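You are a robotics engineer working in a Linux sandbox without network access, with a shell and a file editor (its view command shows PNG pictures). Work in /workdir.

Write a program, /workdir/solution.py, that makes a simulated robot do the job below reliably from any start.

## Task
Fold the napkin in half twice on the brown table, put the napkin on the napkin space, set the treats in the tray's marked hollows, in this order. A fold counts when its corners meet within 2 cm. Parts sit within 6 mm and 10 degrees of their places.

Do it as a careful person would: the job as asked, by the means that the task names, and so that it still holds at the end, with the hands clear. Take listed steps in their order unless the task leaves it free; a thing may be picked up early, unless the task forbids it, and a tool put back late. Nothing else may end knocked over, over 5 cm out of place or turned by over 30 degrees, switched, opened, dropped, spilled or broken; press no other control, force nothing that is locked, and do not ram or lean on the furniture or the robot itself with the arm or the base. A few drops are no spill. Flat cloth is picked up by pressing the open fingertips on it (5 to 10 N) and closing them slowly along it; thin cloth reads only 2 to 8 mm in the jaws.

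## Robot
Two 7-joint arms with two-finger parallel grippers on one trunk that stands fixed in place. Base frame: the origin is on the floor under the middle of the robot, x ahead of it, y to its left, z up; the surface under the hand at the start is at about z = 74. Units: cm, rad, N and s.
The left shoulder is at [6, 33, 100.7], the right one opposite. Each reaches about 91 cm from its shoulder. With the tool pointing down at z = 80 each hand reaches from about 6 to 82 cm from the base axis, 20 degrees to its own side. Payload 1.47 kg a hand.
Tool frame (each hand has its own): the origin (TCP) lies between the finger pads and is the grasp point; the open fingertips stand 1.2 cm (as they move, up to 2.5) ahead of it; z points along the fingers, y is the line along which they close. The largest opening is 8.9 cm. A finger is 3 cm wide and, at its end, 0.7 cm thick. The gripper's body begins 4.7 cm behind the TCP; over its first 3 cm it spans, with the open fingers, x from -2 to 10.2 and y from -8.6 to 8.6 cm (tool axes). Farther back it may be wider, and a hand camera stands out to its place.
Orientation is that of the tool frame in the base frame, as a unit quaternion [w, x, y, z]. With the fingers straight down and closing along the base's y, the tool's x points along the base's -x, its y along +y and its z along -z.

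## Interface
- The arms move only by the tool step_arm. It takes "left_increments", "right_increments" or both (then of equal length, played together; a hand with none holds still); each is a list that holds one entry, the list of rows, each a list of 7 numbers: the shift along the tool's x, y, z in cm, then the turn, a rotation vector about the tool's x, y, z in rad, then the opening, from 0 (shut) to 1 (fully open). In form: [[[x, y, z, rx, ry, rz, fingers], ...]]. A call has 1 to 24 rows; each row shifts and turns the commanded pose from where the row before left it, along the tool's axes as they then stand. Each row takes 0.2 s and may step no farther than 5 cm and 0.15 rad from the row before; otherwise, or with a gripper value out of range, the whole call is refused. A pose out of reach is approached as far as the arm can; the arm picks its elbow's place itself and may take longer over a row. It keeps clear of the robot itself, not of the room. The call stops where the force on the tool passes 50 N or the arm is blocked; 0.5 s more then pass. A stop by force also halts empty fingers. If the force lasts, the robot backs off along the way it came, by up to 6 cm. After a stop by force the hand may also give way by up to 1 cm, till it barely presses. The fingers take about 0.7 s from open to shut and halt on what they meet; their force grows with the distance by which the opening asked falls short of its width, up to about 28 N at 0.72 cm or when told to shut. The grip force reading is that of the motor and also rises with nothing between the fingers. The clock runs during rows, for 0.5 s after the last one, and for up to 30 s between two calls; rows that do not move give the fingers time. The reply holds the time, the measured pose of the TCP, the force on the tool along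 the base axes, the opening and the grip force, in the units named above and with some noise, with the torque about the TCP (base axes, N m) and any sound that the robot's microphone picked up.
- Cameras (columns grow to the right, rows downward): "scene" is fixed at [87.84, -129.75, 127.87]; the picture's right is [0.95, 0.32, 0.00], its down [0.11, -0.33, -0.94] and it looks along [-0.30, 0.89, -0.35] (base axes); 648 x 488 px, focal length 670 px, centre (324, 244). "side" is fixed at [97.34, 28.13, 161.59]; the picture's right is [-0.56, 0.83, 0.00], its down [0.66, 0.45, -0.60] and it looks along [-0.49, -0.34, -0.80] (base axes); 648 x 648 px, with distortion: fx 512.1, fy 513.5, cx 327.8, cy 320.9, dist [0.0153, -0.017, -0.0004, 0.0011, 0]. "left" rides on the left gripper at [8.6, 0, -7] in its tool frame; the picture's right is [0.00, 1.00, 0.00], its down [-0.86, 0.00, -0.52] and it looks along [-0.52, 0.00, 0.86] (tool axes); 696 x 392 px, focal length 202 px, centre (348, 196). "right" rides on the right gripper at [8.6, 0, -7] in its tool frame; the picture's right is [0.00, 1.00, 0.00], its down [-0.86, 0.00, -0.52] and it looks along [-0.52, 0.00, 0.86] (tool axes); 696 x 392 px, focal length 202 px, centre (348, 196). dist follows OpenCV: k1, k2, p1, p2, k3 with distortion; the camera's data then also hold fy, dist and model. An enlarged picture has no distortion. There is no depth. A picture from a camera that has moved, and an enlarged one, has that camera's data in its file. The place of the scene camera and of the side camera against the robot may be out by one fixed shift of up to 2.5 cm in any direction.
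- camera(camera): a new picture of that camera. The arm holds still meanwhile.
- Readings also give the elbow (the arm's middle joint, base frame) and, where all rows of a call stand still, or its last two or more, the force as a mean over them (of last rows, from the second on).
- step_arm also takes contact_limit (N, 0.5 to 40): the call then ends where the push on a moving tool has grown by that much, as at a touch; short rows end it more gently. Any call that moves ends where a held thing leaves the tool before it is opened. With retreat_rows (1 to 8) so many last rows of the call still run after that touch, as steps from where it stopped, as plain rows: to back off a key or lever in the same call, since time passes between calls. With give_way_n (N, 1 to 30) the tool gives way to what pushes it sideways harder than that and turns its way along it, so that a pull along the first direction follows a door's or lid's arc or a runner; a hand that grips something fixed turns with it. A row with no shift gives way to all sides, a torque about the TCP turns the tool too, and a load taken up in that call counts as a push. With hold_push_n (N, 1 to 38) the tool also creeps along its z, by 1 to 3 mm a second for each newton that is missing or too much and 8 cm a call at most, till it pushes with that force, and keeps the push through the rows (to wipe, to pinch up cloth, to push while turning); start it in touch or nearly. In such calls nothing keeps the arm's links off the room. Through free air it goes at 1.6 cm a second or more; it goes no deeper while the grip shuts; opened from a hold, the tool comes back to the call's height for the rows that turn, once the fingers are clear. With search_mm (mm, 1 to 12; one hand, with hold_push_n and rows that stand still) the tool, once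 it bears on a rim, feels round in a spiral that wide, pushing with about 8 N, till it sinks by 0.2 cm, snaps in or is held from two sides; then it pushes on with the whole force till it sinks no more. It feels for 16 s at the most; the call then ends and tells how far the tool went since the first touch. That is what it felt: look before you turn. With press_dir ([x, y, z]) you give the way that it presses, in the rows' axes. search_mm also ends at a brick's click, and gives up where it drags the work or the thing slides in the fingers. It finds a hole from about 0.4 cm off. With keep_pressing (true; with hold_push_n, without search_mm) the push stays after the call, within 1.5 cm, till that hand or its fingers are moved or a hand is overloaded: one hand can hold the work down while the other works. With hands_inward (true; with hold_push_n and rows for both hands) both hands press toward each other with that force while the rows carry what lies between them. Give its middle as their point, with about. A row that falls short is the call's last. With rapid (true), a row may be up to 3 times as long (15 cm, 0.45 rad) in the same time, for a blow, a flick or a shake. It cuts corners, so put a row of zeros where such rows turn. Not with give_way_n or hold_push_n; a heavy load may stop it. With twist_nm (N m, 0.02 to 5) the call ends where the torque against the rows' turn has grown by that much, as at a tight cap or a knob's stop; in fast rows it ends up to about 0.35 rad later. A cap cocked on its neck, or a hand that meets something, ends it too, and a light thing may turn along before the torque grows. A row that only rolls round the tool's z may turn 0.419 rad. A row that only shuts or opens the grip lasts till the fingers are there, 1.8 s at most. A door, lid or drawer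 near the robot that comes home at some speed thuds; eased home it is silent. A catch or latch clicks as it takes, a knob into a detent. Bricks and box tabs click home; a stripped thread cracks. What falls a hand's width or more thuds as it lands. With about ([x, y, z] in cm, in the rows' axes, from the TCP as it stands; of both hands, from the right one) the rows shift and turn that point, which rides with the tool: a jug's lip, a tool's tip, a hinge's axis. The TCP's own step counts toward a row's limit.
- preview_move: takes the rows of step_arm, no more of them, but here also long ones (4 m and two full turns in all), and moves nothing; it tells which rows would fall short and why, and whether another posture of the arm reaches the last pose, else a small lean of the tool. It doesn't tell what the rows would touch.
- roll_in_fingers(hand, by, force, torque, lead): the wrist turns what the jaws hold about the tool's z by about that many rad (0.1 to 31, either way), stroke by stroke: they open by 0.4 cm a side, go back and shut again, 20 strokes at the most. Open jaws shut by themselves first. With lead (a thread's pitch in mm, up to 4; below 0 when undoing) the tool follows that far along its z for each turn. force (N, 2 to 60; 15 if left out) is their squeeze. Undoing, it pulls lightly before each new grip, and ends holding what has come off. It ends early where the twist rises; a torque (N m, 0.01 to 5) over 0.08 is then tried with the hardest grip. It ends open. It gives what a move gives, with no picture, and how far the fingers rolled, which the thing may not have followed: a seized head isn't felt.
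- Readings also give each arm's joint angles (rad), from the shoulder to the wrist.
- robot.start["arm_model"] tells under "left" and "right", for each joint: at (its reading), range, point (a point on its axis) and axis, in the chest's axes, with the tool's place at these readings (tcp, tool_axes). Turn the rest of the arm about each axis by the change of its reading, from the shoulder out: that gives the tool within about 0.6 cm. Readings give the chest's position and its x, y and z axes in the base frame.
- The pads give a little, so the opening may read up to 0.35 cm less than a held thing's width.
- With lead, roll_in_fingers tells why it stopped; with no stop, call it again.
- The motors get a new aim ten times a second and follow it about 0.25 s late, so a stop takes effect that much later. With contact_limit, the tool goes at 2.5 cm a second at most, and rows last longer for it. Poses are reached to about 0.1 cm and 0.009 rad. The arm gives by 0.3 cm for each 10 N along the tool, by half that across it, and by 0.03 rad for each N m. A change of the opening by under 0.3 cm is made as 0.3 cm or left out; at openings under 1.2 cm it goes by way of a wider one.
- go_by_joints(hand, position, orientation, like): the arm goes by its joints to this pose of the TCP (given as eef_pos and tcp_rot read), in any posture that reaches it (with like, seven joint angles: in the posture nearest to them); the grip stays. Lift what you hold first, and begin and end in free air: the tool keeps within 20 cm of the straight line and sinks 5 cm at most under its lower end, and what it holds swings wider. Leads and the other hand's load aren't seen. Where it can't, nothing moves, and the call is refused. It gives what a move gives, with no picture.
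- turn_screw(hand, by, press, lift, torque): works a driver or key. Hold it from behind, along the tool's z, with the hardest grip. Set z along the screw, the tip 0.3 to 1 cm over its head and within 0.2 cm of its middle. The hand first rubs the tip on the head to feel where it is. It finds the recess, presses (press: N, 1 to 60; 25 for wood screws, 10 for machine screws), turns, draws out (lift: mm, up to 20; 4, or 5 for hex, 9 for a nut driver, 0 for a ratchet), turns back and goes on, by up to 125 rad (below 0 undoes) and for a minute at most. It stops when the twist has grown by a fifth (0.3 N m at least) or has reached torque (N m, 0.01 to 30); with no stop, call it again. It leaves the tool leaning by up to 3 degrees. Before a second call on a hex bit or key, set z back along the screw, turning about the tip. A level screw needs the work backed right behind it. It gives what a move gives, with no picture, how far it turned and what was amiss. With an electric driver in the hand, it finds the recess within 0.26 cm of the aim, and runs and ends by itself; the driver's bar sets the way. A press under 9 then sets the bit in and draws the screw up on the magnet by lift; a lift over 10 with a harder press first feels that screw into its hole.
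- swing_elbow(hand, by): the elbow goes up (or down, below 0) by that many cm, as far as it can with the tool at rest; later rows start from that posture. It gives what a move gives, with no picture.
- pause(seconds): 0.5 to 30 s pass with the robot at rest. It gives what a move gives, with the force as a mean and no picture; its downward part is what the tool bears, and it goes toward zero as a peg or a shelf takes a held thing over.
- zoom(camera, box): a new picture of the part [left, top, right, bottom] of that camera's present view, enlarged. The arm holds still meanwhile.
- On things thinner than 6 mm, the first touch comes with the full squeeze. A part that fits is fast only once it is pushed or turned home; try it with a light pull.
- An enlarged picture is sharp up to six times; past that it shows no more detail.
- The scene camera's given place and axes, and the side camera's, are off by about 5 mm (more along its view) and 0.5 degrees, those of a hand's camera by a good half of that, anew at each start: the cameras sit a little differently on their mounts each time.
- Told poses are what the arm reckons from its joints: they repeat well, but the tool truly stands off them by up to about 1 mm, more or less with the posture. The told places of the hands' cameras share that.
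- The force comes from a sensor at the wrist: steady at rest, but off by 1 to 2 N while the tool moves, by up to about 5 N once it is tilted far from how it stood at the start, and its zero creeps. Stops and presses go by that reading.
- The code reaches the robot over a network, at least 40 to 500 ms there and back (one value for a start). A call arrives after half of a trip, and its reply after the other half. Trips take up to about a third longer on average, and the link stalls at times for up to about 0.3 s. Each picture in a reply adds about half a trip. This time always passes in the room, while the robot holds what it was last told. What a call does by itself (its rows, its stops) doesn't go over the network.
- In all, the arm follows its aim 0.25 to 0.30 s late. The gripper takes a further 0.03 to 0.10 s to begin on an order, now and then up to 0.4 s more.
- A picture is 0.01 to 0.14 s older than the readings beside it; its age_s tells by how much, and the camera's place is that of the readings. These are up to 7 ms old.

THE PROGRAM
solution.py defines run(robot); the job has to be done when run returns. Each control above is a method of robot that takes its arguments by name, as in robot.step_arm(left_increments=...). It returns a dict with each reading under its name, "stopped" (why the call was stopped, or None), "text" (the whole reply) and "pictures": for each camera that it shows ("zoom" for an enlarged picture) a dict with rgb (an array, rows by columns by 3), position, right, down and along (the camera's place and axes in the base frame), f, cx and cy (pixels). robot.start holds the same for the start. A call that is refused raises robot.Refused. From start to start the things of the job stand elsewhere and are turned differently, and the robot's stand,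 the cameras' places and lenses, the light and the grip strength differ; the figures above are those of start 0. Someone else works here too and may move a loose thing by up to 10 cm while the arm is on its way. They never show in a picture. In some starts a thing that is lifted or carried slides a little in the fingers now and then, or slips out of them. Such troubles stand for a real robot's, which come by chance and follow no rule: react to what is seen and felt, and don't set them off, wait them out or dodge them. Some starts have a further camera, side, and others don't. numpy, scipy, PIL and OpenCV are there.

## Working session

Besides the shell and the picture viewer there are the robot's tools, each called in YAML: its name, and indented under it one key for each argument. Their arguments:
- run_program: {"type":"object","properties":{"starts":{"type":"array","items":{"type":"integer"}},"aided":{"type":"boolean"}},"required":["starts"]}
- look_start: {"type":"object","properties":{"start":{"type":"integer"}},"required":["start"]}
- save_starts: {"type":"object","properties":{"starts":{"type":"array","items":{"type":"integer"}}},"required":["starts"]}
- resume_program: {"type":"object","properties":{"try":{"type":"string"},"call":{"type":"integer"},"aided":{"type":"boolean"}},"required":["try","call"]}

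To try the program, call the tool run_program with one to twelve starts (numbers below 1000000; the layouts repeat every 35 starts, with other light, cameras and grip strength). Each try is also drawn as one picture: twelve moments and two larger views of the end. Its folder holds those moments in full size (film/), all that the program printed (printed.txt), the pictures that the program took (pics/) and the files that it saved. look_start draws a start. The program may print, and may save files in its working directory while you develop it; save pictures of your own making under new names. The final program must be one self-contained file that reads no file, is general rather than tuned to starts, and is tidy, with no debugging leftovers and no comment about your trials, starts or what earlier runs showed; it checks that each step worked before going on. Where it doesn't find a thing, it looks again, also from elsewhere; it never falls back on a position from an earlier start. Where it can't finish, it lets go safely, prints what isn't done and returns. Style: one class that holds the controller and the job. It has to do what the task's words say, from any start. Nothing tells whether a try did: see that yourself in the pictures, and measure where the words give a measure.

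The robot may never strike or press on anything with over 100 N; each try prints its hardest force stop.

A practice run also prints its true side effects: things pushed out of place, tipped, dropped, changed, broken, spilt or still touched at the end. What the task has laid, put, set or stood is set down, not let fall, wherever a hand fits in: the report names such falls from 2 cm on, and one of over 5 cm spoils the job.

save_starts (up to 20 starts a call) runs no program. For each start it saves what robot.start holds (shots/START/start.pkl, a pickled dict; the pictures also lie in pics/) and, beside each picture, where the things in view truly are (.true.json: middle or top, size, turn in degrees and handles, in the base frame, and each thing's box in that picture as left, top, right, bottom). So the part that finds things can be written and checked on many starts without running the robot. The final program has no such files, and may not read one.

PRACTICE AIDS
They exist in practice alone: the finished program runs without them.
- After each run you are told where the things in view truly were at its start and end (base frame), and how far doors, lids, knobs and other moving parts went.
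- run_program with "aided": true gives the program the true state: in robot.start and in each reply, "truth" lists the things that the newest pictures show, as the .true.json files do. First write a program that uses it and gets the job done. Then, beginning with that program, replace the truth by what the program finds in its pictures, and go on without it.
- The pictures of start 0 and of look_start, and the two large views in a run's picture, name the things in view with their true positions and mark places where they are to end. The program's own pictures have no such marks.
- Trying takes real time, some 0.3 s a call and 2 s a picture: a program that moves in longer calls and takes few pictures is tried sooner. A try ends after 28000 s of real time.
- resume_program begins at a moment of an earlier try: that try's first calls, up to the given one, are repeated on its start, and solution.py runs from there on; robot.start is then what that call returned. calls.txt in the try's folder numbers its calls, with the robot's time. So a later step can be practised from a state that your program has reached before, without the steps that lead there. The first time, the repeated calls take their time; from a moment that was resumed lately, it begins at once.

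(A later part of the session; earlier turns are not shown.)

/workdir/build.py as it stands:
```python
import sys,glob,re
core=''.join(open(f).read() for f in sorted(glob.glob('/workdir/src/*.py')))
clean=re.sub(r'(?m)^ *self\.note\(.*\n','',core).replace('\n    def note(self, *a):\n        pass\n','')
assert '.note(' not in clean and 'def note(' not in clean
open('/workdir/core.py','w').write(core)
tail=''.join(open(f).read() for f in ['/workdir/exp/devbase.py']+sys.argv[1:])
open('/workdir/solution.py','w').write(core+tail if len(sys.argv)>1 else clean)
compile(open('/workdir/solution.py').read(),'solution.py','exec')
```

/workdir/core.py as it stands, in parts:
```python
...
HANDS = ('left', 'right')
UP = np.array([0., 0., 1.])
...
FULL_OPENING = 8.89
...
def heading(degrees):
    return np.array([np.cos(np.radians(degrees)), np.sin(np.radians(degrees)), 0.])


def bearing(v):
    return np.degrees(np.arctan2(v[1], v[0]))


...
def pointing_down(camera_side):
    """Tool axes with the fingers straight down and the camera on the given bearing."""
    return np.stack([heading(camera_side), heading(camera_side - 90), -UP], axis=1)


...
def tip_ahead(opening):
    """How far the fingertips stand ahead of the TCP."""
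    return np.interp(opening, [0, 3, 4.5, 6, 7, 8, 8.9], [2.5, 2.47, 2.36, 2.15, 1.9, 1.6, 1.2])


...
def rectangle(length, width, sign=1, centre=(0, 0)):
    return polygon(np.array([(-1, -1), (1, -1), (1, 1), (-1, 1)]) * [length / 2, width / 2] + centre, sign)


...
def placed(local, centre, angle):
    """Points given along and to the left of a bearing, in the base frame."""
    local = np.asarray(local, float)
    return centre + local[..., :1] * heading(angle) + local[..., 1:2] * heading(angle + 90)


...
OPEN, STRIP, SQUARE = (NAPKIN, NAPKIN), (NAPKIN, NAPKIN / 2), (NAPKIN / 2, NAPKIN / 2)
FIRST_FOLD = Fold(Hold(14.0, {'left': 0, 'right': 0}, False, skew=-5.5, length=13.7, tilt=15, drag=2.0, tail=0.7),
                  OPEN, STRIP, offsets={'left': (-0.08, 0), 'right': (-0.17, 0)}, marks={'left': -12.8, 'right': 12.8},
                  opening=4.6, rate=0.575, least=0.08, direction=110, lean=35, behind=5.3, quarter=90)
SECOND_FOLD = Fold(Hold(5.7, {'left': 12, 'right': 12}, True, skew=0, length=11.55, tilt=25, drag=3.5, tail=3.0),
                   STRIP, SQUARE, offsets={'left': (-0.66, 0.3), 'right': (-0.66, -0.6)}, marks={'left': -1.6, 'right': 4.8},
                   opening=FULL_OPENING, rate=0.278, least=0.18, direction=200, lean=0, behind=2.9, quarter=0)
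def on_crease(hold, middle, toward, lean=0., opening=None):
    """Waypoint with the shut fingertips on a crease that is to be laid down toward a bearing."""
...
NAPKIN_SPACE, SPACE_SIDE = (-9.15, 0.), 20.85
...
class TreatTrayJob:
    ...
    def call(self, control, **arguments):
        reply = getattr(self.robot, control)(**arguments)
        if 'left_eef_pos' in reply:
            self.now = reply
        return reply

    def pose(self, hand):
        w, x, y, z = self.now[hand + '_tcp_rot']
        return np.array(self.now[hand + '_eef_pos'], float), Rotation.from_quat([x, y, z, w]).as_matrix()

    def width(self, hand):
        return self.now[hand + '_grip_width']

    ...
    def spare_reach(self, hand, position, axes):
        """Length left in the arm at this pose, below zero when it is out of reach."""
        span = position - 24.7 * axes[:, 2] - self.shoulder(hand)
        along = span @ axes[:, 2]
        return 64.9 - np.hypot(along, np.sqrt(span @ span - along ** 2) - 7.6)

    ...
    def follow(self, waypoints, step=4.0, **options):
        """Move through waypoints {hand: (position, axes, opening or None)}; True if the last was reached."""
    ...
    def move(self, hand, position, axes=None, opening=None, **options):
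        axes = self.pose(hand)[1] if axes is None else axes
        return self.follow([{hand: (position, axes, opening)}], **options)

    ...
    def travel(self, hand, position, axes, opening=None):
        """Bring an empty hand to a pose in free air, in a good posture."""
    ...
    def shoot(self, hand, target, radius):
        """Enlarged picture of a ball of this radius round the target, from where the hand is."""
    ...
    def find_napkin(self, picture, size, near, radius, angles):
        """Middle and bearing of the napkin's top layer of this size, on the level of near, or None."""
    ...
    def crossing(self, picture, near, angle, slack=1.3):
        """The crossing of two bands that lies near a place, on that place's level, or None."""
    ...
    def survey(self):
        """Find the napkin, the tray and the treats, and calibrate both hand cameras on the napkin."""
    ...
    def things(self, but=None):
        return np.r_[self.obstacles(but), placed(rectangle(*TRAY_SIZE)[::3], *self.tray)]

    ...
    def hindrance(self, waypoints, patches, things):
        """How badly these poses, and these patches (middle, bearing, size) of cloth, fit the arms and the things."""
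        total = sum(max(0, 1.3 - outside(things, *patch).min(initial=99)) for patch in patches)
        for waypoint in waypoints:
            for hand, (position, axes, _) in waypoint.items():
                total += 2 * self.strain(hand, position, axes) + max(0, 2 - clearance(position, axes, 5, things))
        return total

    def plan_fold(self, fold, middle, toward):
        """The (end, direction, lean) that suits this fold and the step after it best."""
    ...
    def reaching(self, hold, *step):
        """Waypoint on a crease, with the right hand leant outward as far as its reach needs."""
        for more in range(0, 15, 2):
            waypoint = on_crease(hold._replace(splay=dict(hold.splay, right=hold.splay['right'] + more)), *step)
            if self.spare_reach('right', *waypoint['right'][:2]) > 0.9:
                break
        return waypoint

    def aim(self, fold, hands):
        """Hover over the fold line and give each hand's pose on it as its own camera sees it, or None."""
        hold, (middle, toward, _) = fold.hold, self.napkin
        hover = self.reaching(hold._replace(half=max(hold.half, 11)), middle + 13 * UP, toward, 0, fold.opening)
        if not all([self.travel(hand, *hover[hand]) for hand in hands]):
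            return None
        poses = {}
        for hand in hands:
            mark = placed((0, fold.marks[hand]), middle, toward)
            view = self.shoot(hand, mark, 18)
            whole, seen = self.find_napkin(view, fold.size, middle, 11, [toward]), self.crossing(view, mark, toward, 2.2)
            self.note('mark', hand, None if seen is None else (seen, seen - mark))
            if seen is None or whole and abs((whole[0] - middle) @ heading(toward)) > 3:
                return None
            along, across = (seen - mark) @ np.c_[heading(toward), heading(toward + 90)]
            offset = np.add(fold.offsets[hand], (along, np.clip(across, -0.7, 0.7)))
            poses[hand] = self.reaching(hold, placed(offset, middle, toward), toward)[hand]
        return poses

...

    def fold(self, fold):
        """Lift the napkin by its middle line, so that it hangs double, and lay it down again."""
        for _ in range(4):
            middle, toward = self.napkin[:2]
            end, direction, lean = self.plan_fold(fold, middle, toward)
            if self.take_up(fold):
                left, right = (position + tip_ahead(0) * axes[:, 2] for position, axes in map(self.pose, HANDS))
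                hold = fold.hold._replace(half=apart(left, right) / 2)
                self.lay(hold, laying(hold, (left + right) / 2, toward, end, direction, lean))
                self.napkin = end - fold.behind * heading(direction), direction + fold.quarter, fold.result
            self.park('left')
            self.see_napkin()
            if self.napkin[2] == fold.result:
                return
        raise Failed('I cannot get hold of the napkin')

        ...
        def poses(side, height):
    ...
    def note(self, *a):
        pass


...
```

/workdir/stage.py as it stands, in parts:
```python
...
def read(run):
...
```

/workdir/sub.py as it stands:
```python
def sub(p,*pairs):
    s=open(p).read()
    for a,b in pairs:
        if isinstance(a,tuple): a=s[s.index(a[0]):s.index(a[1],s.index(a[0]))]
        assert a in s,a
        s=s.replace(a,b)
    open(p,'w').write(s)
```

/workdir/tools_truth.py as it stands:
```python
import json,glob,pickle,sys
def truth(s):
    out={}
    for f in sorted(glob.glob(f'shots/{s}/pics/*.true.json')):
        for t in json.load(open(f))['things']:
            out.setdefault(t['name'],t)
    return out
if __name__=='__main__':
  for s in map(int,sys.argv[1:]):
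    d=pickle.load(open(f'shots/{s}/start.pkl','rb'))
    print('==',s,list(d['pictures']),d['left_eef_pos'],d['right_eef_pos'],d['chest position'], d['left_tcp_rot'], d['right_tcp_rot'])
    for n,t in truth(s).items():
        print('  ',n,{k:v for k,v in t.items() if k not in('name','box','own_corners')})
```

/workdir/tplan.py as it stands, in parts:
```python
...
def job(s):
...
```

View /workdir/v/m.png

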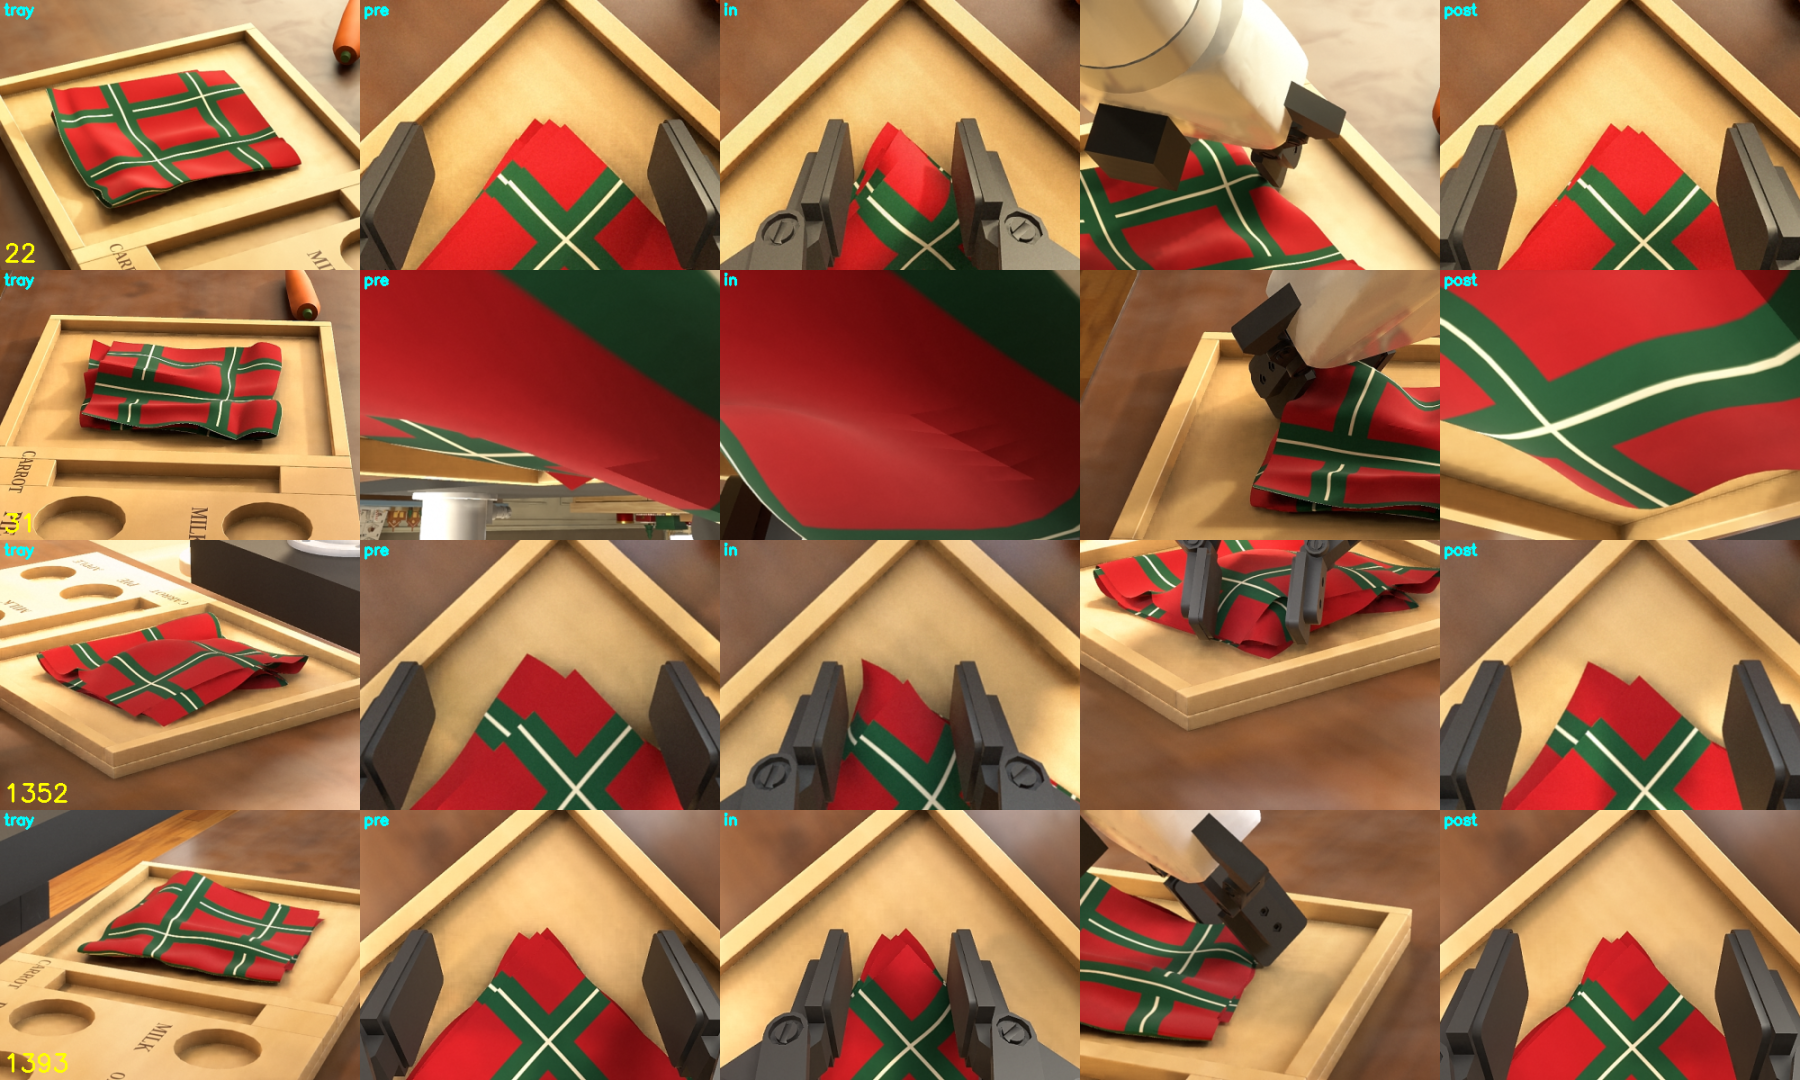

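```bash
cd /workdir
cat exp/p2.py exp/p3.py; cat > pin.py <<'E'
"""fold-2 pinch place against the true strip, and what came of it"""
import sys,glob,re,numpy as np
np.set_printoptions(precision=2,suppress=True,linewidth=200,floatmode='fixed')
A=lambda s:np.array(s.split(),float)
for p in sys.argv[1:]:
  R=[]
  for r in sorted(glob.glob(f'runs/{p}_*')):
    try: t=open(r+'/log.txt').read()
    except: continue
    g=lambda k:re.findall(r'CLOTH %s gap ([\d.]+) along \[(.*?)\] across \[(.*?)\].*at \[(.*?)\] ([-\d.]+)'%k,t)
    st,sq=g('strip'),g('square')
    if not sq: continue
    a=np.radians(float(st[0][4])); B=np.array([[np.cos(a),np.sin(a),0],[-np.sin(a),np.cos(a),0]])
    mk=re.findall(r'mark (\w+) \(\[.*?\] \[(.*?)\]',t)[2:4]; mk=np.array([B@A(m[1]) for m in mk]) if mk else np.zeros((2,2))
    al=A(st[0][1]); ac=A(st[0][2]); s=A(sq[0][1]); s-=s.mean(); c=A(sq[0][2]); ta=(s+c-c.mean())/2**.5
    w=re.findall(r'pinch \(\(left ([\d.]+)\) \(right ([\d.]+)',t)
    row=np.r_[mk[:,0]-al.mean(),mk[:,1]-ac.mean()+7.85,(ac[0]+ac[3]-ac[1]-ac[2])/2,s[0]+s[3],ta[0]+ta[3],ta[3]-ta[0],ta[2]-ta[1]]; R.append(row)
    print(p,'%5s'%r.split('start')[1],'along',row[:2],'across',row[2:4],'yaw %.2f'%row[4],'U-L %.2f'%row[5],'tang',row[6:],w[1:],'stop' if 'held thing' in t else '')
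  print(np.mean(R,0),np.std(R,0))
E
python pin.py 054 051 048
```

```text
VARS={0:('p14',14,.8),1:('slow',7,.3)}
class Dev(Dev):
    def park(s,h): pass
    def lead(s,hold,steps): TreatTrayJob.lead(s,hold,steps)
    def pinch(self, poses, opening):
        if self.napkin[2]==OPEN: return super().pinch(poses,opening)
        _,push,rate=self.var
        m,a,_=self.napkin; B=np.c_[heading(a),heading(a+90)]; c0=np.array(self.T['napkin']['own_corners'])
        sunk = tip_ahead(0) - tip_ahead(opening) - 0.9
        self.follow([{hand: (position + sunk * axes[:, 2] + z * UP, axes, opening)
                      for hand, (position, axes, _) in poses.items()} for z in (5, 0)])
        shares = list(np.r_[np.ones(3), np.linspace(1, 0, int(opening/rate) + 4), 0, 0])
        while shares:
            rows = {hand + '_increments': [[[0] * 6 + [float(share)] for share in shares[:24]]] for hand in poses}
            r=self.call('step_arm', hold_push_n=push, **rows)
            shares=shares[24:] if not r['stopped'] else [x for x in shares if x*opening<max(self.width(h) for h in poses)-.3]
        self.opening.update(dict.fromkeys(poses, 0.))
        self.note('pinch', [(hand, self.width(hand)) for hand in poses])
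        d=(self.corners()-c0)@B; self.note('DRAW',(d[:,0]*[1,-1,-1,1]).round(2),d[:,1].round(2))
@guarded
def run(j):
    j.var=VARS[j.start_no//35%len(VARS)]
    j.note('VAR',j.var[0]); j.setup(); j.fold(FIRST_FOLD); j.fold(SECOND_FOLD); print(*j.gaps)
_ferrying=ferrying
def ferrying(start, toward, end, direction, lean, height=0.):
    rising,hanging,sinking=_ferrying(start, toward, end, direction, lean, height)
    if VAR=='steep':
        sinking = [(at(end - short * heading(direction), TABLE + z), direction, np.interp(short, (5, 13), (lean, SCOOP_LEAN)))
               for short, z in ((22, 15), (20.5, 14.2), (18.5, 13), (16, 10.8), (13, 7.8), (10, 5.6), (7, 4.1), (4, 3.1), (2, 2.6), (0, 2.3), (0, 2))]
    return rising,hanging,sinking
class Dev(Dev):
    def pinch(s,poses,*r):
        m,a,_=s.napkin; B=np.c_[heading(a),heading(a+90)]; c0=np.array(s.T['napkin']['own_corners'])
        super().pinch(poses,*r)
        d=(s.corners()-c0)@B; s.note('DRAW',np.abs(d[:,0]).round(2),d[:,1].round(2))
    def hindrance(s,w,p,t):
        h=super().hindrance(w,p,t)
        if s.napkin[2]==SQUARE and abs(wrap(p[0][1]-(0 if VAR=='steep' else 90)))>40: h+=50
        return h
@guarded
def run(j):
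    global VAR
    VAR=('steep','lane90')[j.start_no//35%2]
    j.note('VAR',VAR); j.setup(); j.fold(FIRST_FOLD); j.fold(SECOND_FOLD); j.move_napkin(); print(*j.gaps)
054  1352 along [0.07 0.02] across [0.06 0.09] yaw -0.25 U-L 0.00 tang [-0.64  1.34 -0.21] [('0.24', '0.20')] 
054  1356 along [-0.20  0.02] across [ 0.30 -0.13] yaw 0.15 U-L -0.05 tang [-0.21  0.07 -0.07] [('0.37', '0.21')] stop
054  1361 along [ 0.11 -0.08] across [ 0.34 -0.12] yaw -0.05 U-L 0.90 tang [ 1.06 -0.00  0.57] [('0.20', '0.24')] 
054  1389 along [-0.28  0.05] across [-0.03  0.06] yaw 0.10 U-L 0.50 tang [ 0.14 -0.28  0.71] [('0.22', '0.18')] 
054  1393 along [-0.17  0.23] across [0.38 0.02] yaw 0.15 U-L 0.50 tang [0.28 0.85 1.41] [('0.21', '0.21')] 
054  1394 along [-0.12 -0.17] across [0.36 0.03] yaw 0.05 U-L 0.85 tang [ 0.92 -0.07  0.78] [('0.23', '0.23')] 
054    22 along [-0.14  0.07] across [0.29 0.17] yaw -0.20 U-L 0.90 tang [0.74 0.64 1.13] [('0.23', '0.23')] 
054    24 along [-0.07 -0.05] across [ 0.57 -0.06] yaw -0.10 U-L 0.65 tang [0.95 0.49 0.71] [('0.27', '0.23')] 
054    26 along [ 0.10 -0.14] across [ 0.65 -0.19] yaw -0.30 U-L -0.05 tang [-0.25  0.64  0.00] [('0.24', '0.21')] stop
054    27 along [-0.10  0.02] across [ 0.46 -0.03] yaw -0.20 U-L 0.80 tang [ 0.60 -0.21  1.70] [('0.24', '0.24')] 
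054    28 along [-0.02 -0.19] across [0.40 0.01] yaw -0.20 U-L 0.70 tang [0.46 0.42 0.49] [('0.24', '0.24')] 
054    31 along [ 0.12 -0.16] across [ 0.40 -0.04] yaw -0.30 U-L 1.70 tang [2.23 0.14 0.92] [('0.25', '0.25')] stop
[-0.06 -0.03  0.35 -0.02 -0.10  0.62  0.52  0.34  0.68] [0.13 0.12 0.18 0.10 0.16 0.48 0.72 0.46 0.56]
051  1191 along [0.12 0.12] across [0.02 0.02] yaw -0.35 U-L -0.40 tang [-0.88  0.07 -0.42] [('0.26', '0.19')] 
051  1200 along [0.08 0.08] across [-0.10 -0.10] yaw -0.10 U-L -0.20 tang [-0.49  0.21  0.07] [('0.24', '0.24')] 
051  1201 along [0.13 0.13] across [0.05 0.05] yaw -0.10 U-L -0.40 tang [-0.35  0.00  0.71] [('0.36', '0.20')] 
051  1226 along [-0.05 -0.05] across [0.15 0.15] yaw 0.30 U-L 0.50 tang [ 0.18 -0.14  1.06] [('0.24', '0.24')] 
051  1235 along [0.10 0.10] across [-0.10 -0.10] yaw -0.30 U-L -0.10 tang [-0.11  0.49 -0.42] [('0.24', '0.19')] 
051  1236 along [0.20 0.20] across [0.15 0.15] yaw -0.30 U-L -0.20 tang [-0.67  0.85  0.07] [('0.24', '0.19')] 
051  1261 along [0.13 0.13] across [0.10 0.10] yaw -0.30 U-L -0.30 tang [-0.71  0.49  0.07] [('0.23', '0.23')] 
051  1262 along [0.10 0.10] across [0.02 0.02] yaw -0.25 U-L 0.25 tang [-0.21  0.92  0.49] [('0.24', '0.24')] 
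051  1270 along [0.08 0.08] across [-0.08 -0.08] yaw -0.35 U-L 0.50 tang [ 1.24  0.64 -0.71] [('0.25', '0.20')] 
051  1296 along [0.03 0.03] across [0.05 0.05] yaw 0.10 U-L -0.15 tang [0.49 0.28 0.57] [('0.24', '0.20')] 
051  1297 along [0.13 0.13] across [-0.00 -0.00] yaw -0.30 U-L 0.05 tang [-0.07  0.49 -0.64] [('0.23', '0.23')] 
051  1305 along [0.13 0.13] across [-0.05 -0.05] yaw -0.30 U-L 0.25 tang [0.14 0.64 0.35] [('0.25', '0.19')] stop
[ 0.10  0.10  0.02  0.02 -0.19 -0.02 -0.12  0.41  0.10] [0.06 0.06 0.08 0.08 0.19 0.31 0.56 0.32 0.54]
048  1015 along [-0.10 -0.03] across [0.14 0.04] yaw 0.05 U-L -0.05 tang [0.07 0.14 0.28] [('0.23', '0.19')] 
048  1016 along [0.08 0.02] across [ 0.58 -0.04] yaw -0.25 U-L 0.50 tang [-0.07  0.71  0.85] [('0.24', '0.19')] 
048  1017 along [ 0.08 -0.15] across [0.14 0.01] yaw 0.10 U-L 1.10 tang [1.31 0.49 0.42] [('0.24', '0.20')] 
048  1018 along [0.30 0.02] across [0.75 0.05] yaw -0.30 U-L 0.45 tang [0.42 0.64 0.21] [('0.22', '0.22')] 
048  1019 along [0.19 0.01] across [ 0.39 -0.02] yaw 0.00 U-L 0.50 tang [ 0.67 -0.07  0.28] [('0.24', '0.24')] 
048  1020 along [ 0.05 -0.08] across [ 0.96 -0.06] yaw -0.10 U-L 0.05 tang [-0.28 -0.14  0.71] [('0.24', '0.24')] 
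048  1021 along [ 0.02 -0.00] across [0.37 0.02] yaw -0.10 U-L 0.00 tang [-0.11  0.85 -0.49] [('0.23', '0.23')] 
048  1022 along [-0.17  0.05] across [0.17 0.11] yaw -0.10 U-L 0.30 tang [ 0.14 -0.21  1.06] [('0.25', '0.20')] 
048  1023 along [-0.11  0.05] across [0.23 0.06] yaw -0.30 U-L 0.75 tang [0.85 0.49 0.35] [('0.24', '0.19')] 
048  1025 along [0.03 0.08] across [0.53 0.06] yaw 0.10 U-L 0.35 tang [-0.11  1.70  1.20] [('0.23', '0.23')] 
048  1026 along [-0.02  0.01] across [0.63 0.11] yaw 0.05 U-L 0.10 tang [ 0.07 -0.07  1.20] [('0.24', '0.21')] 
048  1027 along [ 0.19 -0.01] across [ 0.37 -0.08] yaw -0.25 U-L 0.35 tang [ 0.64  1.20 -0.64] [('0.24', '0.20')] 
[ 0.05 -0.00  0.44  0.02 -0.09  0.37  0.30  0.48  0.45] [0.13 0.06 0.25 0.06 0.15 0.32 0.46 0.56 0.57]
```

```bash
cd /workdir && cat > draw.py <<'E'
import sys,glob,re,numpy as np
np.set_printoptions(precision=2,suppress=True,linewidth=200,floatmode='fixed')
A=lambda s:np.array(s.split(),float)
X=[];Y=[]
for p in sys.argv[1:]:
  for r in sorted(glob.glob(f'runs/{p}_*')):
    t=open(r+'/log.txt').read()
    if 'VAR p14' in t: continue
    g=lambda k:re.findall(r'CLOTH %s gap ([\d.]+) along \[(.*?)\] across \[(.*?)\].*at \[(.*?)\] ([-\d.]+)'%k,t)
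    st,sq=g('strip'),g('square'); d=re.findall(r'DRAW \[(.*?)\] \[(.*?)\]',t)
    if not sq or not d: continue
    da,dc=np.abs(A(d[-1][0])),A(d[-1][1]); al=A(st[0][1]); ac=A(st[0][2])
    s=A(sq[0][1]); c=A(sq[0][2]); ta=(s+c-s.mean()-c.mean())/2**.5
    left=np.abs(al-al.mean())-da; left-=left.mean()
    print(p,'%5s'%r.split('start')[1],'draw',da,'side',dc,'-> along',s-s.mean(),'across',c-c.mean(),re.findall(r'pinch \(\(left ([\d.]+)\) \(right ([\d.]+)',t)[-1])
    m=lambda x:[(x[0]+x[3]-x[1]-x[2])/2,x[3]-x[0],x[2]-x[1]]
    X.append(m(-left)); Y.append(m(s)+m(c))
X,Y=np.array(X),np.array(Y); print(X.mean(0),X.std(0),Y.mean(0),Y.std(0)); print(np.corrcoef(X.T,Y.T)[:3,3:])
E
python draw.py 049 051; grep -h -E "pinch|STOP" runs/054_start{1356,26}/log.txt | cut -c1-130; cat runs/054_start26/calls.txt | sed -n 50,66p
```

```text
049  1085 draw [3.98 4.71 4.74 3.89] side [-0.08  0.12  0.02 -0.37] -> along [-0.20 -0.10  0.20  0.10] across [-0.13  0.27 -0.13 -0.03] ('0.29', '0.20')
049  1089 draw [4.17 4.87 4.87 4.24] side [ 0.17 -0.04 -0.04  0.05] -> along [-0.10 -0.10 -0.10  0.30] across [ 0.18 -0.42 -0.12  0.38] ('0.23', '0.19')
049  1092 draw [3.99 4.68 4.70 4.12] side [-0.00 -0.36 -0.14  0.05] -> along [-0.30  0.10  0.10  0.10] across [ 0.07  0.17  0.07 -0.33] ('0.23', '0.23')
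049  1094 draw [4.04 4.68 4.80 4.14] side [-0.25 -0.06  0.19 -0.28] -> along [-0.05 -0.15  0.05  0.15] across [ 0.20  0.00 -0.10 -0.10] ('0.22', '0.25')
049  1102 draw [4.07 4.59 4.68 4.13] side [-0.23 -0.00  0.03 -0.36] -> along [-0.38 -0.38  0.62  0.12] across [-0.05 -0.05  0.25 -0.15] ('0.23', '0.19')
049  1104 draw [4.18 5.00 4.72 4.14] side [ 0.09 -0.01 -0.11 -0.00] -> along [-0.40  0.40  0.00  0.00] across [-0.22  0.28  0.28 -0.32] ('0.25', '0.25')
051  1191 draw [4.20 5.14 4.94 4.24] side [ 0.14  0.23  0.18 -0.08] -> along [-0.15  0.45 -0.05 -0.25] across [-0.53  0.47  0.38 -0.33] ('0.26', '0.19')
051  1200 draw [4.01 4.61 4.85 4.06] side [-0.29 -0.10  0.11 -0.42] -> along [-0.30  0.00  0.20  0.10] across [-0.20  0.30  0.20 -0.30] ('0.24', '0.24')
051  1201 draw [4.29 4.75 5.31 4.10] side [ 0.19  0.00  0.23 -0.28] -> along [-0.30  0.10  0.30 -0.10] across [ 0.05 -0.35  0.45 -0.15] ('0.36', '0.20')
051  1226 draw [4.43 4.84 4.74 4.59] side [0.29 0.06 0.03 0.13] -> along [ 0.20 -0.60  0.10  0.30] across [ 0.03 -0.28  0.53 -0.28] ('0.24', '0.24')
051  1235 draw [4.32 4.81 4.75 4.50] side [0.42 0.22 0.09 0.35] -> along [-0.30  0.10  0.00  0.20] across [-0.12  0.28 -0.23  0.07] ('0.24', '0.19')
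051  1236 draw [4.17 5.02 4.74 4.10] side [-0.17 -0.01 -0.12 -0.36] -> along [-0.40  0.10  0.10  0.20] across [-0.67  0.33  0.43 -0.07] ('0.24', '0.19')
051  1261 draw [4.15 4.65 4.78 4.21] side [-0.14 -0.12  0.13 -0.26] -> along [-0.30  0.20  0.10  0.00] across [-0.55  0.25  0.45 -0.15] ('0.23', '0.23')
051  1262 draw [4.01 4.70 4.62 4.11] side [-0.17 -0.21 -0.02 -0.21] -> along [-0.57 -0.17 -0.07  0.83] across [-0.23 -0.03  0.57 -0.33] ('0.24', '0.24')
051  1270 draw [4.61 4.81 4.81 5.10] side [1.43 0.17 0.17 1.55] -> along [-0.10 -0.10 -0.40  0.60] across [ 0.53 -0.27 -0.97  0.73] ('0.25', '0.20')
051  1296 draw [4.61 4.81 4.81 4.89] side [0.93 0.08 0.08 0.84] -> along [-0.27 -0.17  0.33  0.12] across [ 0.43 -0.57 -0.27  0.43] ('0.24', '0.20')
051  1297 draw [4.27 4.90 4.77 4.37] side [-0.03  0.06  0.11 -0.06] -> along [-0.12  0.28 -0.32  0.18] across [-0.27  0.23 -0.07  0.12] ('0.23', '0.23')
051  1305 draw [4.28 4.85 4.99 4.39] side [0.35 0.11 0.28 0.09] -> along [-0.28 -0.38  0.12  0.53] across [-0.08  0.02  0.02  0.02] ('0.25', '0.19')
[-0.55  0.12  0.01] [0.24 0.19 0.32] [-0.05  0.43  0.09 -0.13  0.04  0.06] [0.28 0.31 0.40 0.53 0.26 0.40]
[[ 0.55  0.18  0.13  0.71  0.03 -0.17]
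 [ 0.35  0.61 -0.04  0.51 -0.03 -0.41]
 [ 0.26  0.12  0.56  0.40 -0.49  0.32]]
34|65 pinch ((left 0.16) (right 0.16))
54|122 STOPPED step_arm stopped in row 11 (right hand): the held thing left the tool; the commanded pose is now the measured one t
55|128 pinch ((left 0.37) (right 0.21))
72|160 STOPPED step_arm stopped in row 11 (right hand): the held thing left the tool; the commanded pose is now the measured one t
34|67 pinch ((left 0.15) (right 0.15))
53|110 STOPPED step_arm stopped in row 8 (right hand): the held thing left the tool; the commanded pose is now the measured one ti
55|124 pinch ((left 0.24) (right 0.21))
50 105.4 s zoom
51 105.8 s zoom
52 107.8 s step_arm
53 110.4 s step_arm
54 120.9 s step_arm
55 123.5 s step_arm
56 127.5 s step_arm
57 128.7 s step_arm
58 132.9 s step_arm
59 136.0 s step_arm
60 137.2 s step_arm
61 140.5 s go_by_joints
62 141.7 s step_arm
63 142.9 s step_arm
64 146.1 s go_by_joints
65 146.3 s zoom
66 148.1 s zoom
```

```bash
cd /workdir && cat > t16.py <<'E'
import tplan, numpy as np
from core import *
for s in range(32):
    j,T=tplan.job(s); m,a,_=j.napkin; h=FIRST_FOLD.hold; tb=T['brown table']
    f=lambda z:j.spare_reach('right',*on_crease(h,m+z*UP,a)['right'][:2])
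    print(s,m[:2],'%.0f'%a,'spare %.1f %.1f'%(f(0),f(13)),'edge %.0f'%(tb['top'][0]-33),'low %.1f'%j.bounds[0][0],'tray',j.tray[0][:2],'%.0f'%j.tray[1])
E
python t16.py
```

```text
0 [50.5 17.4] 179 spare 15.2 13.4 edge 33 low 33.7 tray [ 46.5 -31.1] -94
1 [60.1 21.5] 180 spare 4.9 3.4 edge 33 low 34.4 tray [ 47.8 -28.3] -96
2 [47.7 33. ] 169 spare 7.2 5.6 edge 28 low 28.0 tray [ 40.5 -21.2] -93
3 [44.6 30.1] 185 spare 9.2 7.6 edge 28 low 27.3 tray [ 41.8 -24.3] -92
4 [47.5 19.6] 161 spare 18.4 16.5 edge 28 low 27.3 tray [ 41.6 -27.2] -90
5 [58.2 21.2] 163 spare 9.4 7.8 edge 38 low 38.3 tray [ 52.3 -22. ] -90
6 [46.7 30.6] 175 spare 9.1 7.5 edge 28 low 29.4 tray [ 42.7 -25.3] 94
7 [56.3 20.9] 201 spare 3.7 2.2 edge 33 low 32.3 tray [ 44.8 -30.5] -87
8 [52.5 33. ] 182 spare 2.5 1.0 edge 28 low 29.8 tray [ 41.7 -17. ] -89
9 [44.8 19.4] 181 spare 17.8 15.9 edge 28 low 28.7 tray [ 40.6 -34. ] -90
10 [58.1 27.3] 177 spare 3.3 1.8 edge 33 low 35.0 tray [ 49.4 -29.9] -99
11 [56.2 29.7] 163 spare 4.9 3.4 edge 33 low 33.9 tray [ 46.1 -26.8] -88
12 [48.7 35.9] 186 spare 1.9 0.5 edge 33 low 31.1 tray [44.5 -7.8] -89
13 [45.8 22.8] 179 spare 14.9 13.1 edge 28 low 29.4 tray [ 40.9 -30.7] -90
14 [47.4 26. ] 169 spare 12.8 11.1 edge 28 low 28.8 tray [ 43.4 -26.9] -93
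15 [39.   6.9] 182 spare 30.1 27.6 edge 23 low 22.5 tray [ 37.1 -46.3] -83
16 [44.6 29.8] 186 spare 9.3 7.6 edge 28 low 27.0 tray [ 43.3 -22.8] -96
17 [51.3 19.6] 180 spare 13.1 11.3 edge 28 low 32.5 tray [ 44.4 -31.1] -89
18 [42.6 30.2] 196 spare 8.5 6.9 edge 23 low 23.0 tray [ 38.1 -18.2] -85
19 [50.6 19.2] 173 spare 15.0 13.2 edge 33 low 32.6 tray [ 44.5 -33. ] -89
20 [47.1 20.9] 179 spare 15.4 13.6 edge 23 low 22.5 tray [ 35.4 -28.2] -86
21 [58.3 36.5] 200 spare -7.8 -9.1 edge 38 low 36.3 tray [ 48.8 -20.9] 87
22 [51.9 27.6] 186 spare 6.0 4.4 edge 28 low 29.7 tray [ 41.9 -17.8] -88
23 [51.5 24.7] 168 spare 11.2 9.5 edge 33 low 32.7 tray [ 49.4 -27.4] -95
24 [50.9 35.8] 180 spare 1.7 0.2 edge 33 low 34.9 tray [ 52.1 -10.8] -86
25 [51.2 33.1] 184 spare 2.8 1.4 edge 28 low 27.7 tray [ 40.6 -14.2] -86
26 [47.1 24.8] 175 spare 13.3 11.5 edge 23 low 24.0 tray [ 35.8 -29.9] -91
27 [56.2 24.2] 194 spare 3.3 1.9 edge 33 low 32.9 tray [ 45.1 -31. ] -88
28 [57.2 12.7] 186 spare 11.1 9.4 edge 33 low 33.2 tray [ 46.8 -39.9] -84
29 [52.9 30.2] 164 spare 6.7 5.1 edge 33 low 32.1 tray [ 45.  -30.9] -86
30 [44.1 24. ] 177 spare 15.6 13.8 edge 28 low 27.2 tray [ 40.5 -20.7] -86
31 [51.1 17. ] 173 spare 15.9 14.1 edge 28 low 29.7 tray [ 42.2 -37.7] -93
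```

```bash
cd /workdir && python - <<'E'
from sub import sub
sub('src/a_head.py',
 ("marks={'left': -12.8, 'right': 12.8},","marks={'left': [-12.8], 'right': [12.8]},"),
 ("offsets={'left': (-0.66, 0.3), 'right': (-0.66, -0.6)}, marks={'left': -1.6, 'right': 4.8},",
  "offsets={'left': (-0.45, 0.3), 'right': (-0.45, -0.6)}, marks={'left': [-1.6, 4.8], 'right': [4.8]},"))
sub('src/g_cloth.py',
 (("            mark = placed((0, fold.marks[hand]), middle, toward)","            poses[hand] = self.reaching(hold, placed(offset"),
"""            marks = placed([(0, across) for across in fold.marks[hand]], middle, toward)
            view = self.shoot(hand, marks[0], 18)
            whole = self.find_napkin(view, fold.size, middle, 11, [toward])
            seen = [self.crossing(view, mark, toward, 2.2) for mark in marks]
            self.note('mark', hand, [None if one is None else one - mark for one, mark in zip(seen, marks)])
            if any(one is None for one in seen) or whole and abs((whole[0] - middle) @ heading(toward)) > 3:
                return None
            errors = (seen - marks) @ np.c_[heading(toward), heading(toward + 90)]
            offset = np.add(fold.offsets[hand], (errors[0, 0], np.clip(errors[-1, 1], -0.7, 0.7)))
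"""),
 ("""    def fold(self, fold):
""","""    def draw_nearer(self):
        \"\"\"Pull the open napkin along the table by its nearest corner, if the right hand cannot reach its middle line.\"\"\"
        middle, toward, _ = self.napkin

        def lack(shift):
            return 1 - self.spare_reach('right', *on_crease(FIRST_FOLD.hold, middle + shift + 13 * UP, toward)['right'][:2])

        def cost(shift):
            overhang = self.bounds[0][0] - placed(rectangle(*OPEN), middle + shift, toward)[:, 0].min()
            crowding = self.hindrance([], [(middle + shift, toward, OPEN)], self.things())
            return max(0, lack(shift)) + 3 * crowding + max(0, overhang) / 4 + np.linalg.norm(shift) / 5

        if lack(0) > 2.5:
            shift = min((length * heading(toward + 45 + aside) for length in range(2, 20) for aside in range(-25, 26, 5)), key=cost)
            axes = pointing_down(bearing(shift) + 180)
            start = middle + 17 * heading(toward + 45) + (tip_ahead(5) + 0.3) * UP
            if self.travel('right', start + 4 * UP, axes, 5) and self.move('right', start):
                self.follow([{'right': (start + share * shift, axes, None)} for share in (0, 0, 0, 1)], step=0.7, hold_push_n=4)
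            self.move('right', self.pose('right')[0] + 4 * UP)
            self.note('drawn', lack(0), shift)
            self.napkin = middle + shift, toward, OPEN
            self.see_napkin()

    def fold(self, fold):
"""),
 ("""        for _ in range(4):
            middle, toward = self.napkin[:2]
            end,""","""        for _ in range(4):
            if fold.size == OPEN:
                self.draw_nearer()
            middle, toward = self.napkin[:2]
            end,"""))
E
cat sub.py; sed -n '/def aim/,/def pinch/p' src/g_cloth.py
cat > exp/inst.py <<'E'
class Dev(Dev):
    level=False
    def lead(s,hold,steps):
        TreatTrayJob.lead(s,hold,steps)
        if s.napkin[2]!=OPEN: s.rec('lead',steps[-1][:2])
    def corners(s):
        s.call('zoom',camera='scene',box=[0,0,648,488]); return np.array(s.T['napkin']['own_corners'])
    def rec(s,tag,extra=None,look=True):
        d=dict(tag=tag,extra=extra,napkin=s.napkin,t=s.now['time_s'],stopped=s.now.get('stopped'))
        for h in HANDS: d[h]=dict(pose=s.pose(h),F=np.array(s.now[h+'_ft_force']),T=np.array(s.now[h+'_torque']),w=s.width(h),q=s.now[h+'_joint angles'],spare=s.spare_reach(h,*s.pose(h)))
        if look: d['c']=s.corners()
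        s.R=getattr(s,'R',[])+[d]; pickle.dump(s.R,open('rec.pkl','wb'))
    def see_napkin(s):
        try: return super().see_napkin()
        finally: s.rec('seen',look=False); s.R[-1]['c']=np.array(s.T['napkin']['own_corners']); pickle.dump(s.R,open('rec.pkl','wb'))
    def pinch(self,poses,opening,rate):
        if self.napkin[2]==OPEN: return super().pinch(poses,opening,rate)
        sunk = tip_ahead(0) - tip_ahead(opening) - 0.9
        self.follow([{hand: (position + sunk * axes[:, 2] + z * UP, axes, opening)
                      for hand, (position, axes, _) in poses.items()} for z in (5, 0, 0, 0)])
        self.rec('above',poses,False); zero={h:np.array(self.now[h+'_torque']) for h in poses}
        still=[0]*6+[opening/FULL_OPENING]
        self.call('step_arm',hold_push_n=7,**{h+'_increments':[[still]*5] for h in poses}); self.rec('pressed',look=False)
        for _ in range(2*self.level):
            tq={h:float((self.now[h+'_torque']-zero[h])@self.pose(h)[1][:,0]) for h in poses}
            self.call('step_arm',hold_push_n=7,**{h+'_increments':[[[0,0,0,.06*tq[h],0,0,still[-1]]]+[still]*3] for h in poses}); self.rec('levelled',look=False)
        openings = np.r_[np.linspace(opening, 0, round(opening / rate) + 1)[1:], 0, 0]; openings=openings[:-6:1].tolist()+[.6,0,0,0]; openings=np.array(openings)
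        for _ in range(6):
            rows = [[[0] * 6 + [width / FULL_OPENING] for width in openings[:16]]]
            reply = self.call('step_arm', hold_push_n=7, **{hand + '_increments': rows for hand in poses})
            self.rec('closing',look=not reply['stopped'])
            if reply['stopped']:
                openings = openings[openings < max(map(self.width, poses))]
                self.call('step_arm',hold_push_n=7,**{h+'_increments':[[[0]*6+[min(1,self.width(h)/FULL_OPENING)]]*3] for h in poses})
            else: openings=openings[16:]
            if not len(openings): break
        self.opening.update(dict.fromkeys(poses, 0.))
        self.note('pinch', [(hand, self.width(hand)) for hand in poses])
    def move_napkin(s):
        super().move_napkin(); d=s.napkin[1]; t=s.T['napkin']
        s.note('landed',(np.array(t['centre'])-placed(NAPKIN_SPACE,*s.tray))@np.c_[heading(d),heading(d+90)],'dir',d,'top',t['top_z'])
@guarded
def run(j):
    j.level=j.start_no//35%2; j.note('VAR',j.level)
    try: j.survey(); j.fold(FIRST_FOLD); j.fold(SECOND_FOLD); j.move_napkin()
    finally: print(j.level,*j.gaps,'real %.0f'%(time.time()-j.t0))
E
python build.py exp/inst.py; python - <<'E'
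import tplan, numpy as np
from core import *
j,T=tplan.job(21); j.travel=lambda *a:print('travel',a[1]); j.move=lambda *a:0; j.see_napkin=lambda:0; j.note=print; j.draw_nearer(); print(j.plan_fold(FIRST_FOLD,*j.napkin[:2]))
E
```

```text
def sub(p,*pairs):
    s=open(p).read()
    for a,b in pairs:
        if isinstance(a,tuple): a=s[s.index(a[0]):s.index(a[1],s.index(a[0]))]
        assert a in s,a
        s=s.replace(a,b)
    open(p,'w').write(s)
    def aim(self, fold, hands):
        """Hover over the fold line and give each hand's pose on it as its own camera sees it, or None."""
        hold, (middle, toward, _) = fold.hold, self.napkin
        hover = self.reaching(hold._replace(half=max(hold.half, 11)), middle + 13 * UP, toward, 0, fold.opening)
        if not all([self.travel(hand, *hover[hand]) for hand in hands]):
            return None
        poses = {}
        for hand in hands:
            marks = placed([(0, across) for across in fold.marks[hand]], middle, toward)
            view = self.shoot(hand, marks[0], 18)
            whole = self.find_napkin(view, fold.size, middle, 11, [toward])
            seen = [self.crossing(view, mark, toward, 2.2) for mark in marks]
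            self.note('mark', hand, [None if one is None else one - mark for one, mark in zip(seen, marks)])
            if any(one is None for one in seen) or whole and abs((whole[0] - middle) @ heading(toward)) > 3:
                return None
            errors = (seen - marks) @ np.c_[heading(toward), heading(toward + 90)]
            offset = np.add(fold.offsets[hand], (errors[0, 0], np.clip(errors[-1, 1], -0.7, 0.7)))
            poses[hand] = self.reaching(hold, placed(offset, middle, toward), toward)[hand]
        return poses

    def pinch(self, poses, opening, rate):
travel [51.2 21.1 80.6]
drawn 10.066660674962705 [-5.7 -8.2  0. ]
plan 8.07970334224967 [ 53.   30.4 106.    3.8] 102
(array([53. , 30.4, 74. ]), 105.9595474037172, 3.820060905112383)
```

```bash
cd /workdir && ls runs/054_start22/pics | sed -n 1,60p | tr '\n' ' '; python - <<'E'
import cv2,glob,numpy as np
P=sorted(glob.glob('runs/054_start22/pics/*_zoom.png')); ims=[cv2.resize(cv2.imread(p),(696,392)) for p in P if int(p.split('/')[-1][:3]) in (49,50,51,52)]
cv2.imwrite('v/m.png',np.hstack(ims[:2]))
E
```

```text
000_left.json 000_left.png 000_right.json 000_right.png 000_scene.json 000_scene.png 000_side.json 000_side.png 005_zoom.json 005_zoom.png 008_zoom.json 008_zoom.png 010_zoom.json 010_zoom.png 013_zoom.json 013_zoom.png 015_zoom.json 015_zoom.png 021_zoom.json 021_zoom.png 023_zoom.json 023_zoom.png 026_zoom.json 026_zoom.png 028_zoom.json 028_zoom.png 031_zoom.json 031_zoom.png 034_zoom.json 034_zoom.png 041_zoom.json 041_zoom.png 042_zoom.json 042_zoom.png 059_zoom.json 059_zoom.png 060_zoom.json 060_zoom.png 067_zoom.json 067_zoom.png 068_zoom.json 068_zoom.png 086_zoom.json 086_zoom.png 087_zoom.json 087_zoom.png 090_zoom.json 090_zoom.png 092_zoom.json 092_zoom.png 093_zoom.json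 093_zoom.png 109_zoom.json 109_zoom.png 110_zoom.json 110_zoom.png 114_zoom.json 114_zoom.png 115_zoom.json 115_zoom.png Traceback (most recent call last):
  File "<stdin>", line 3, in <module>
    return _nx.concatenate(arrs, 1, dtype=dtype, casting=casting)
           ~~~~~~~~~~~~~~~^^^^^^^^^^^^^^^^^^^^^^^^^^^^^^^^^^^^^^^
ValueError: need at least one array to concatenate
```

View /workdir/v/m.png

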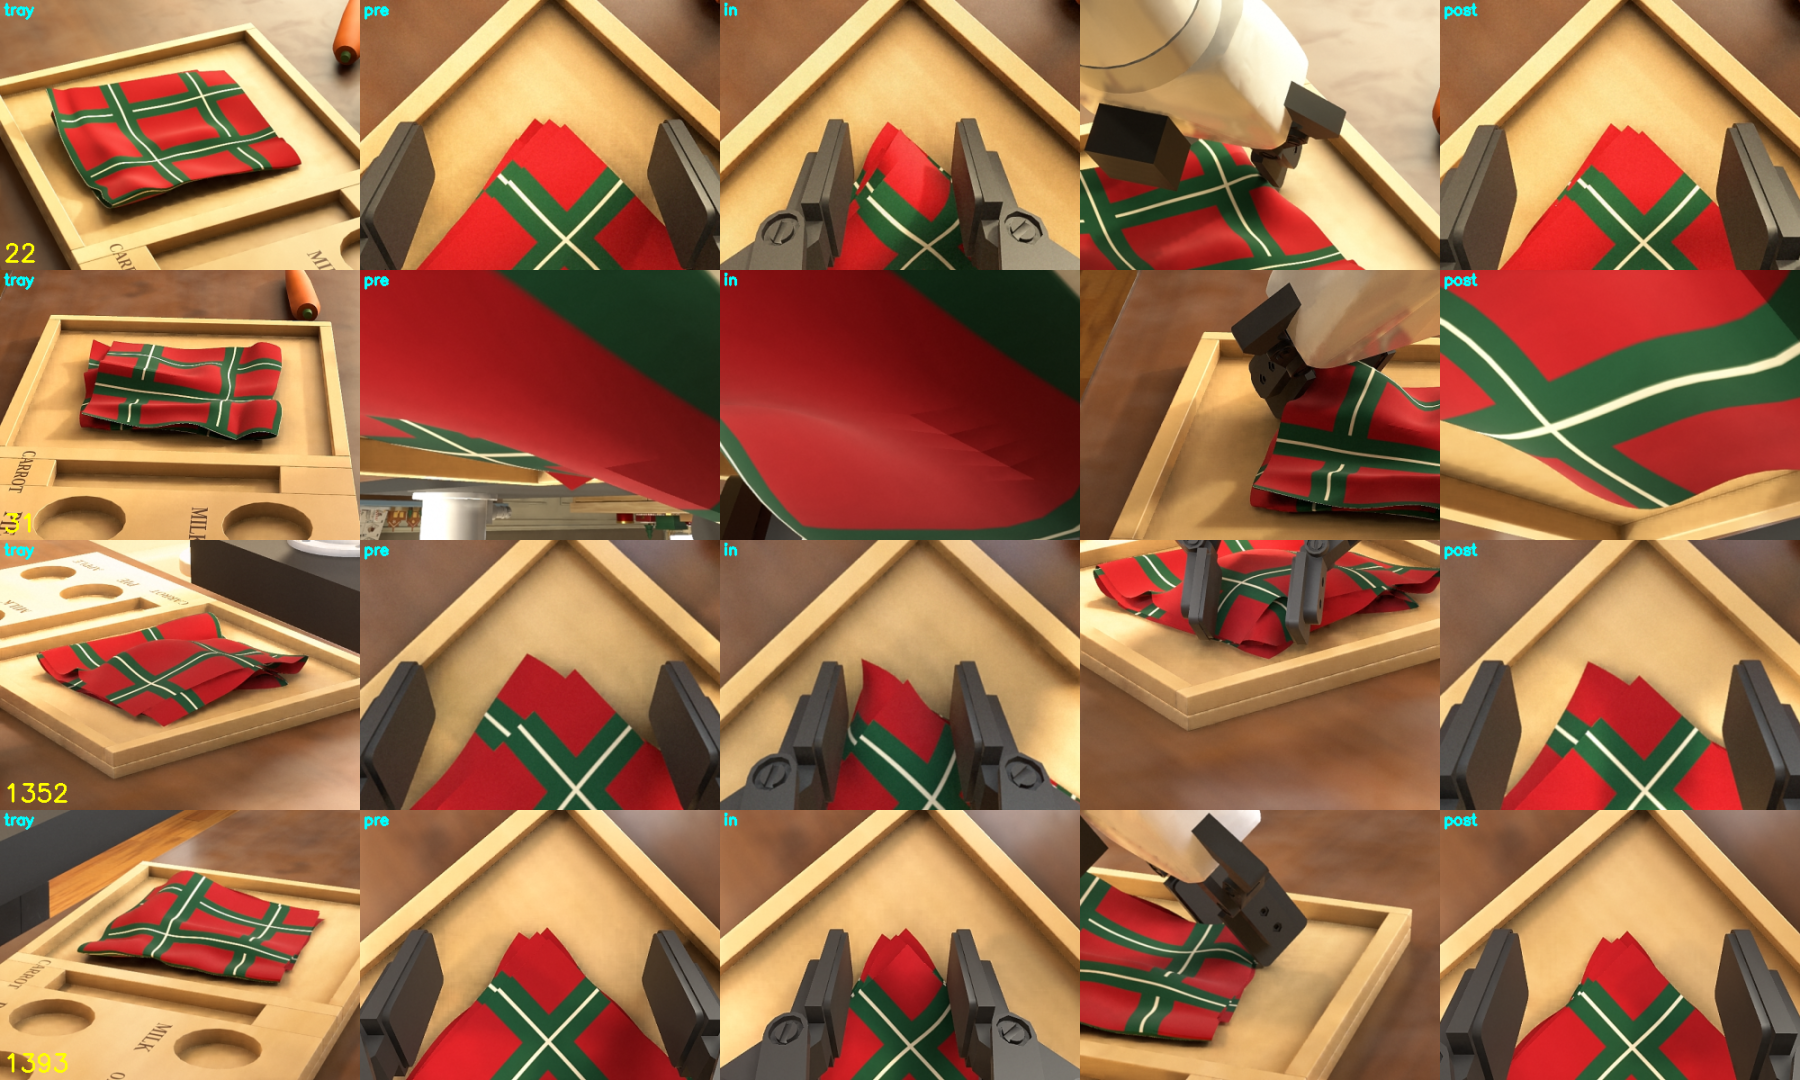

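```bash
cd /workdir && python - <<'E'
import cv2,numpy as np
cv2.imwrite('v/m.png',np.hstack([cv2.resize(cv2.imread('runs/054_start22/pics/%03d_zoom.png'%n),(696,392)) for n in (67,68)]))
E
```

```text
(no output)
```

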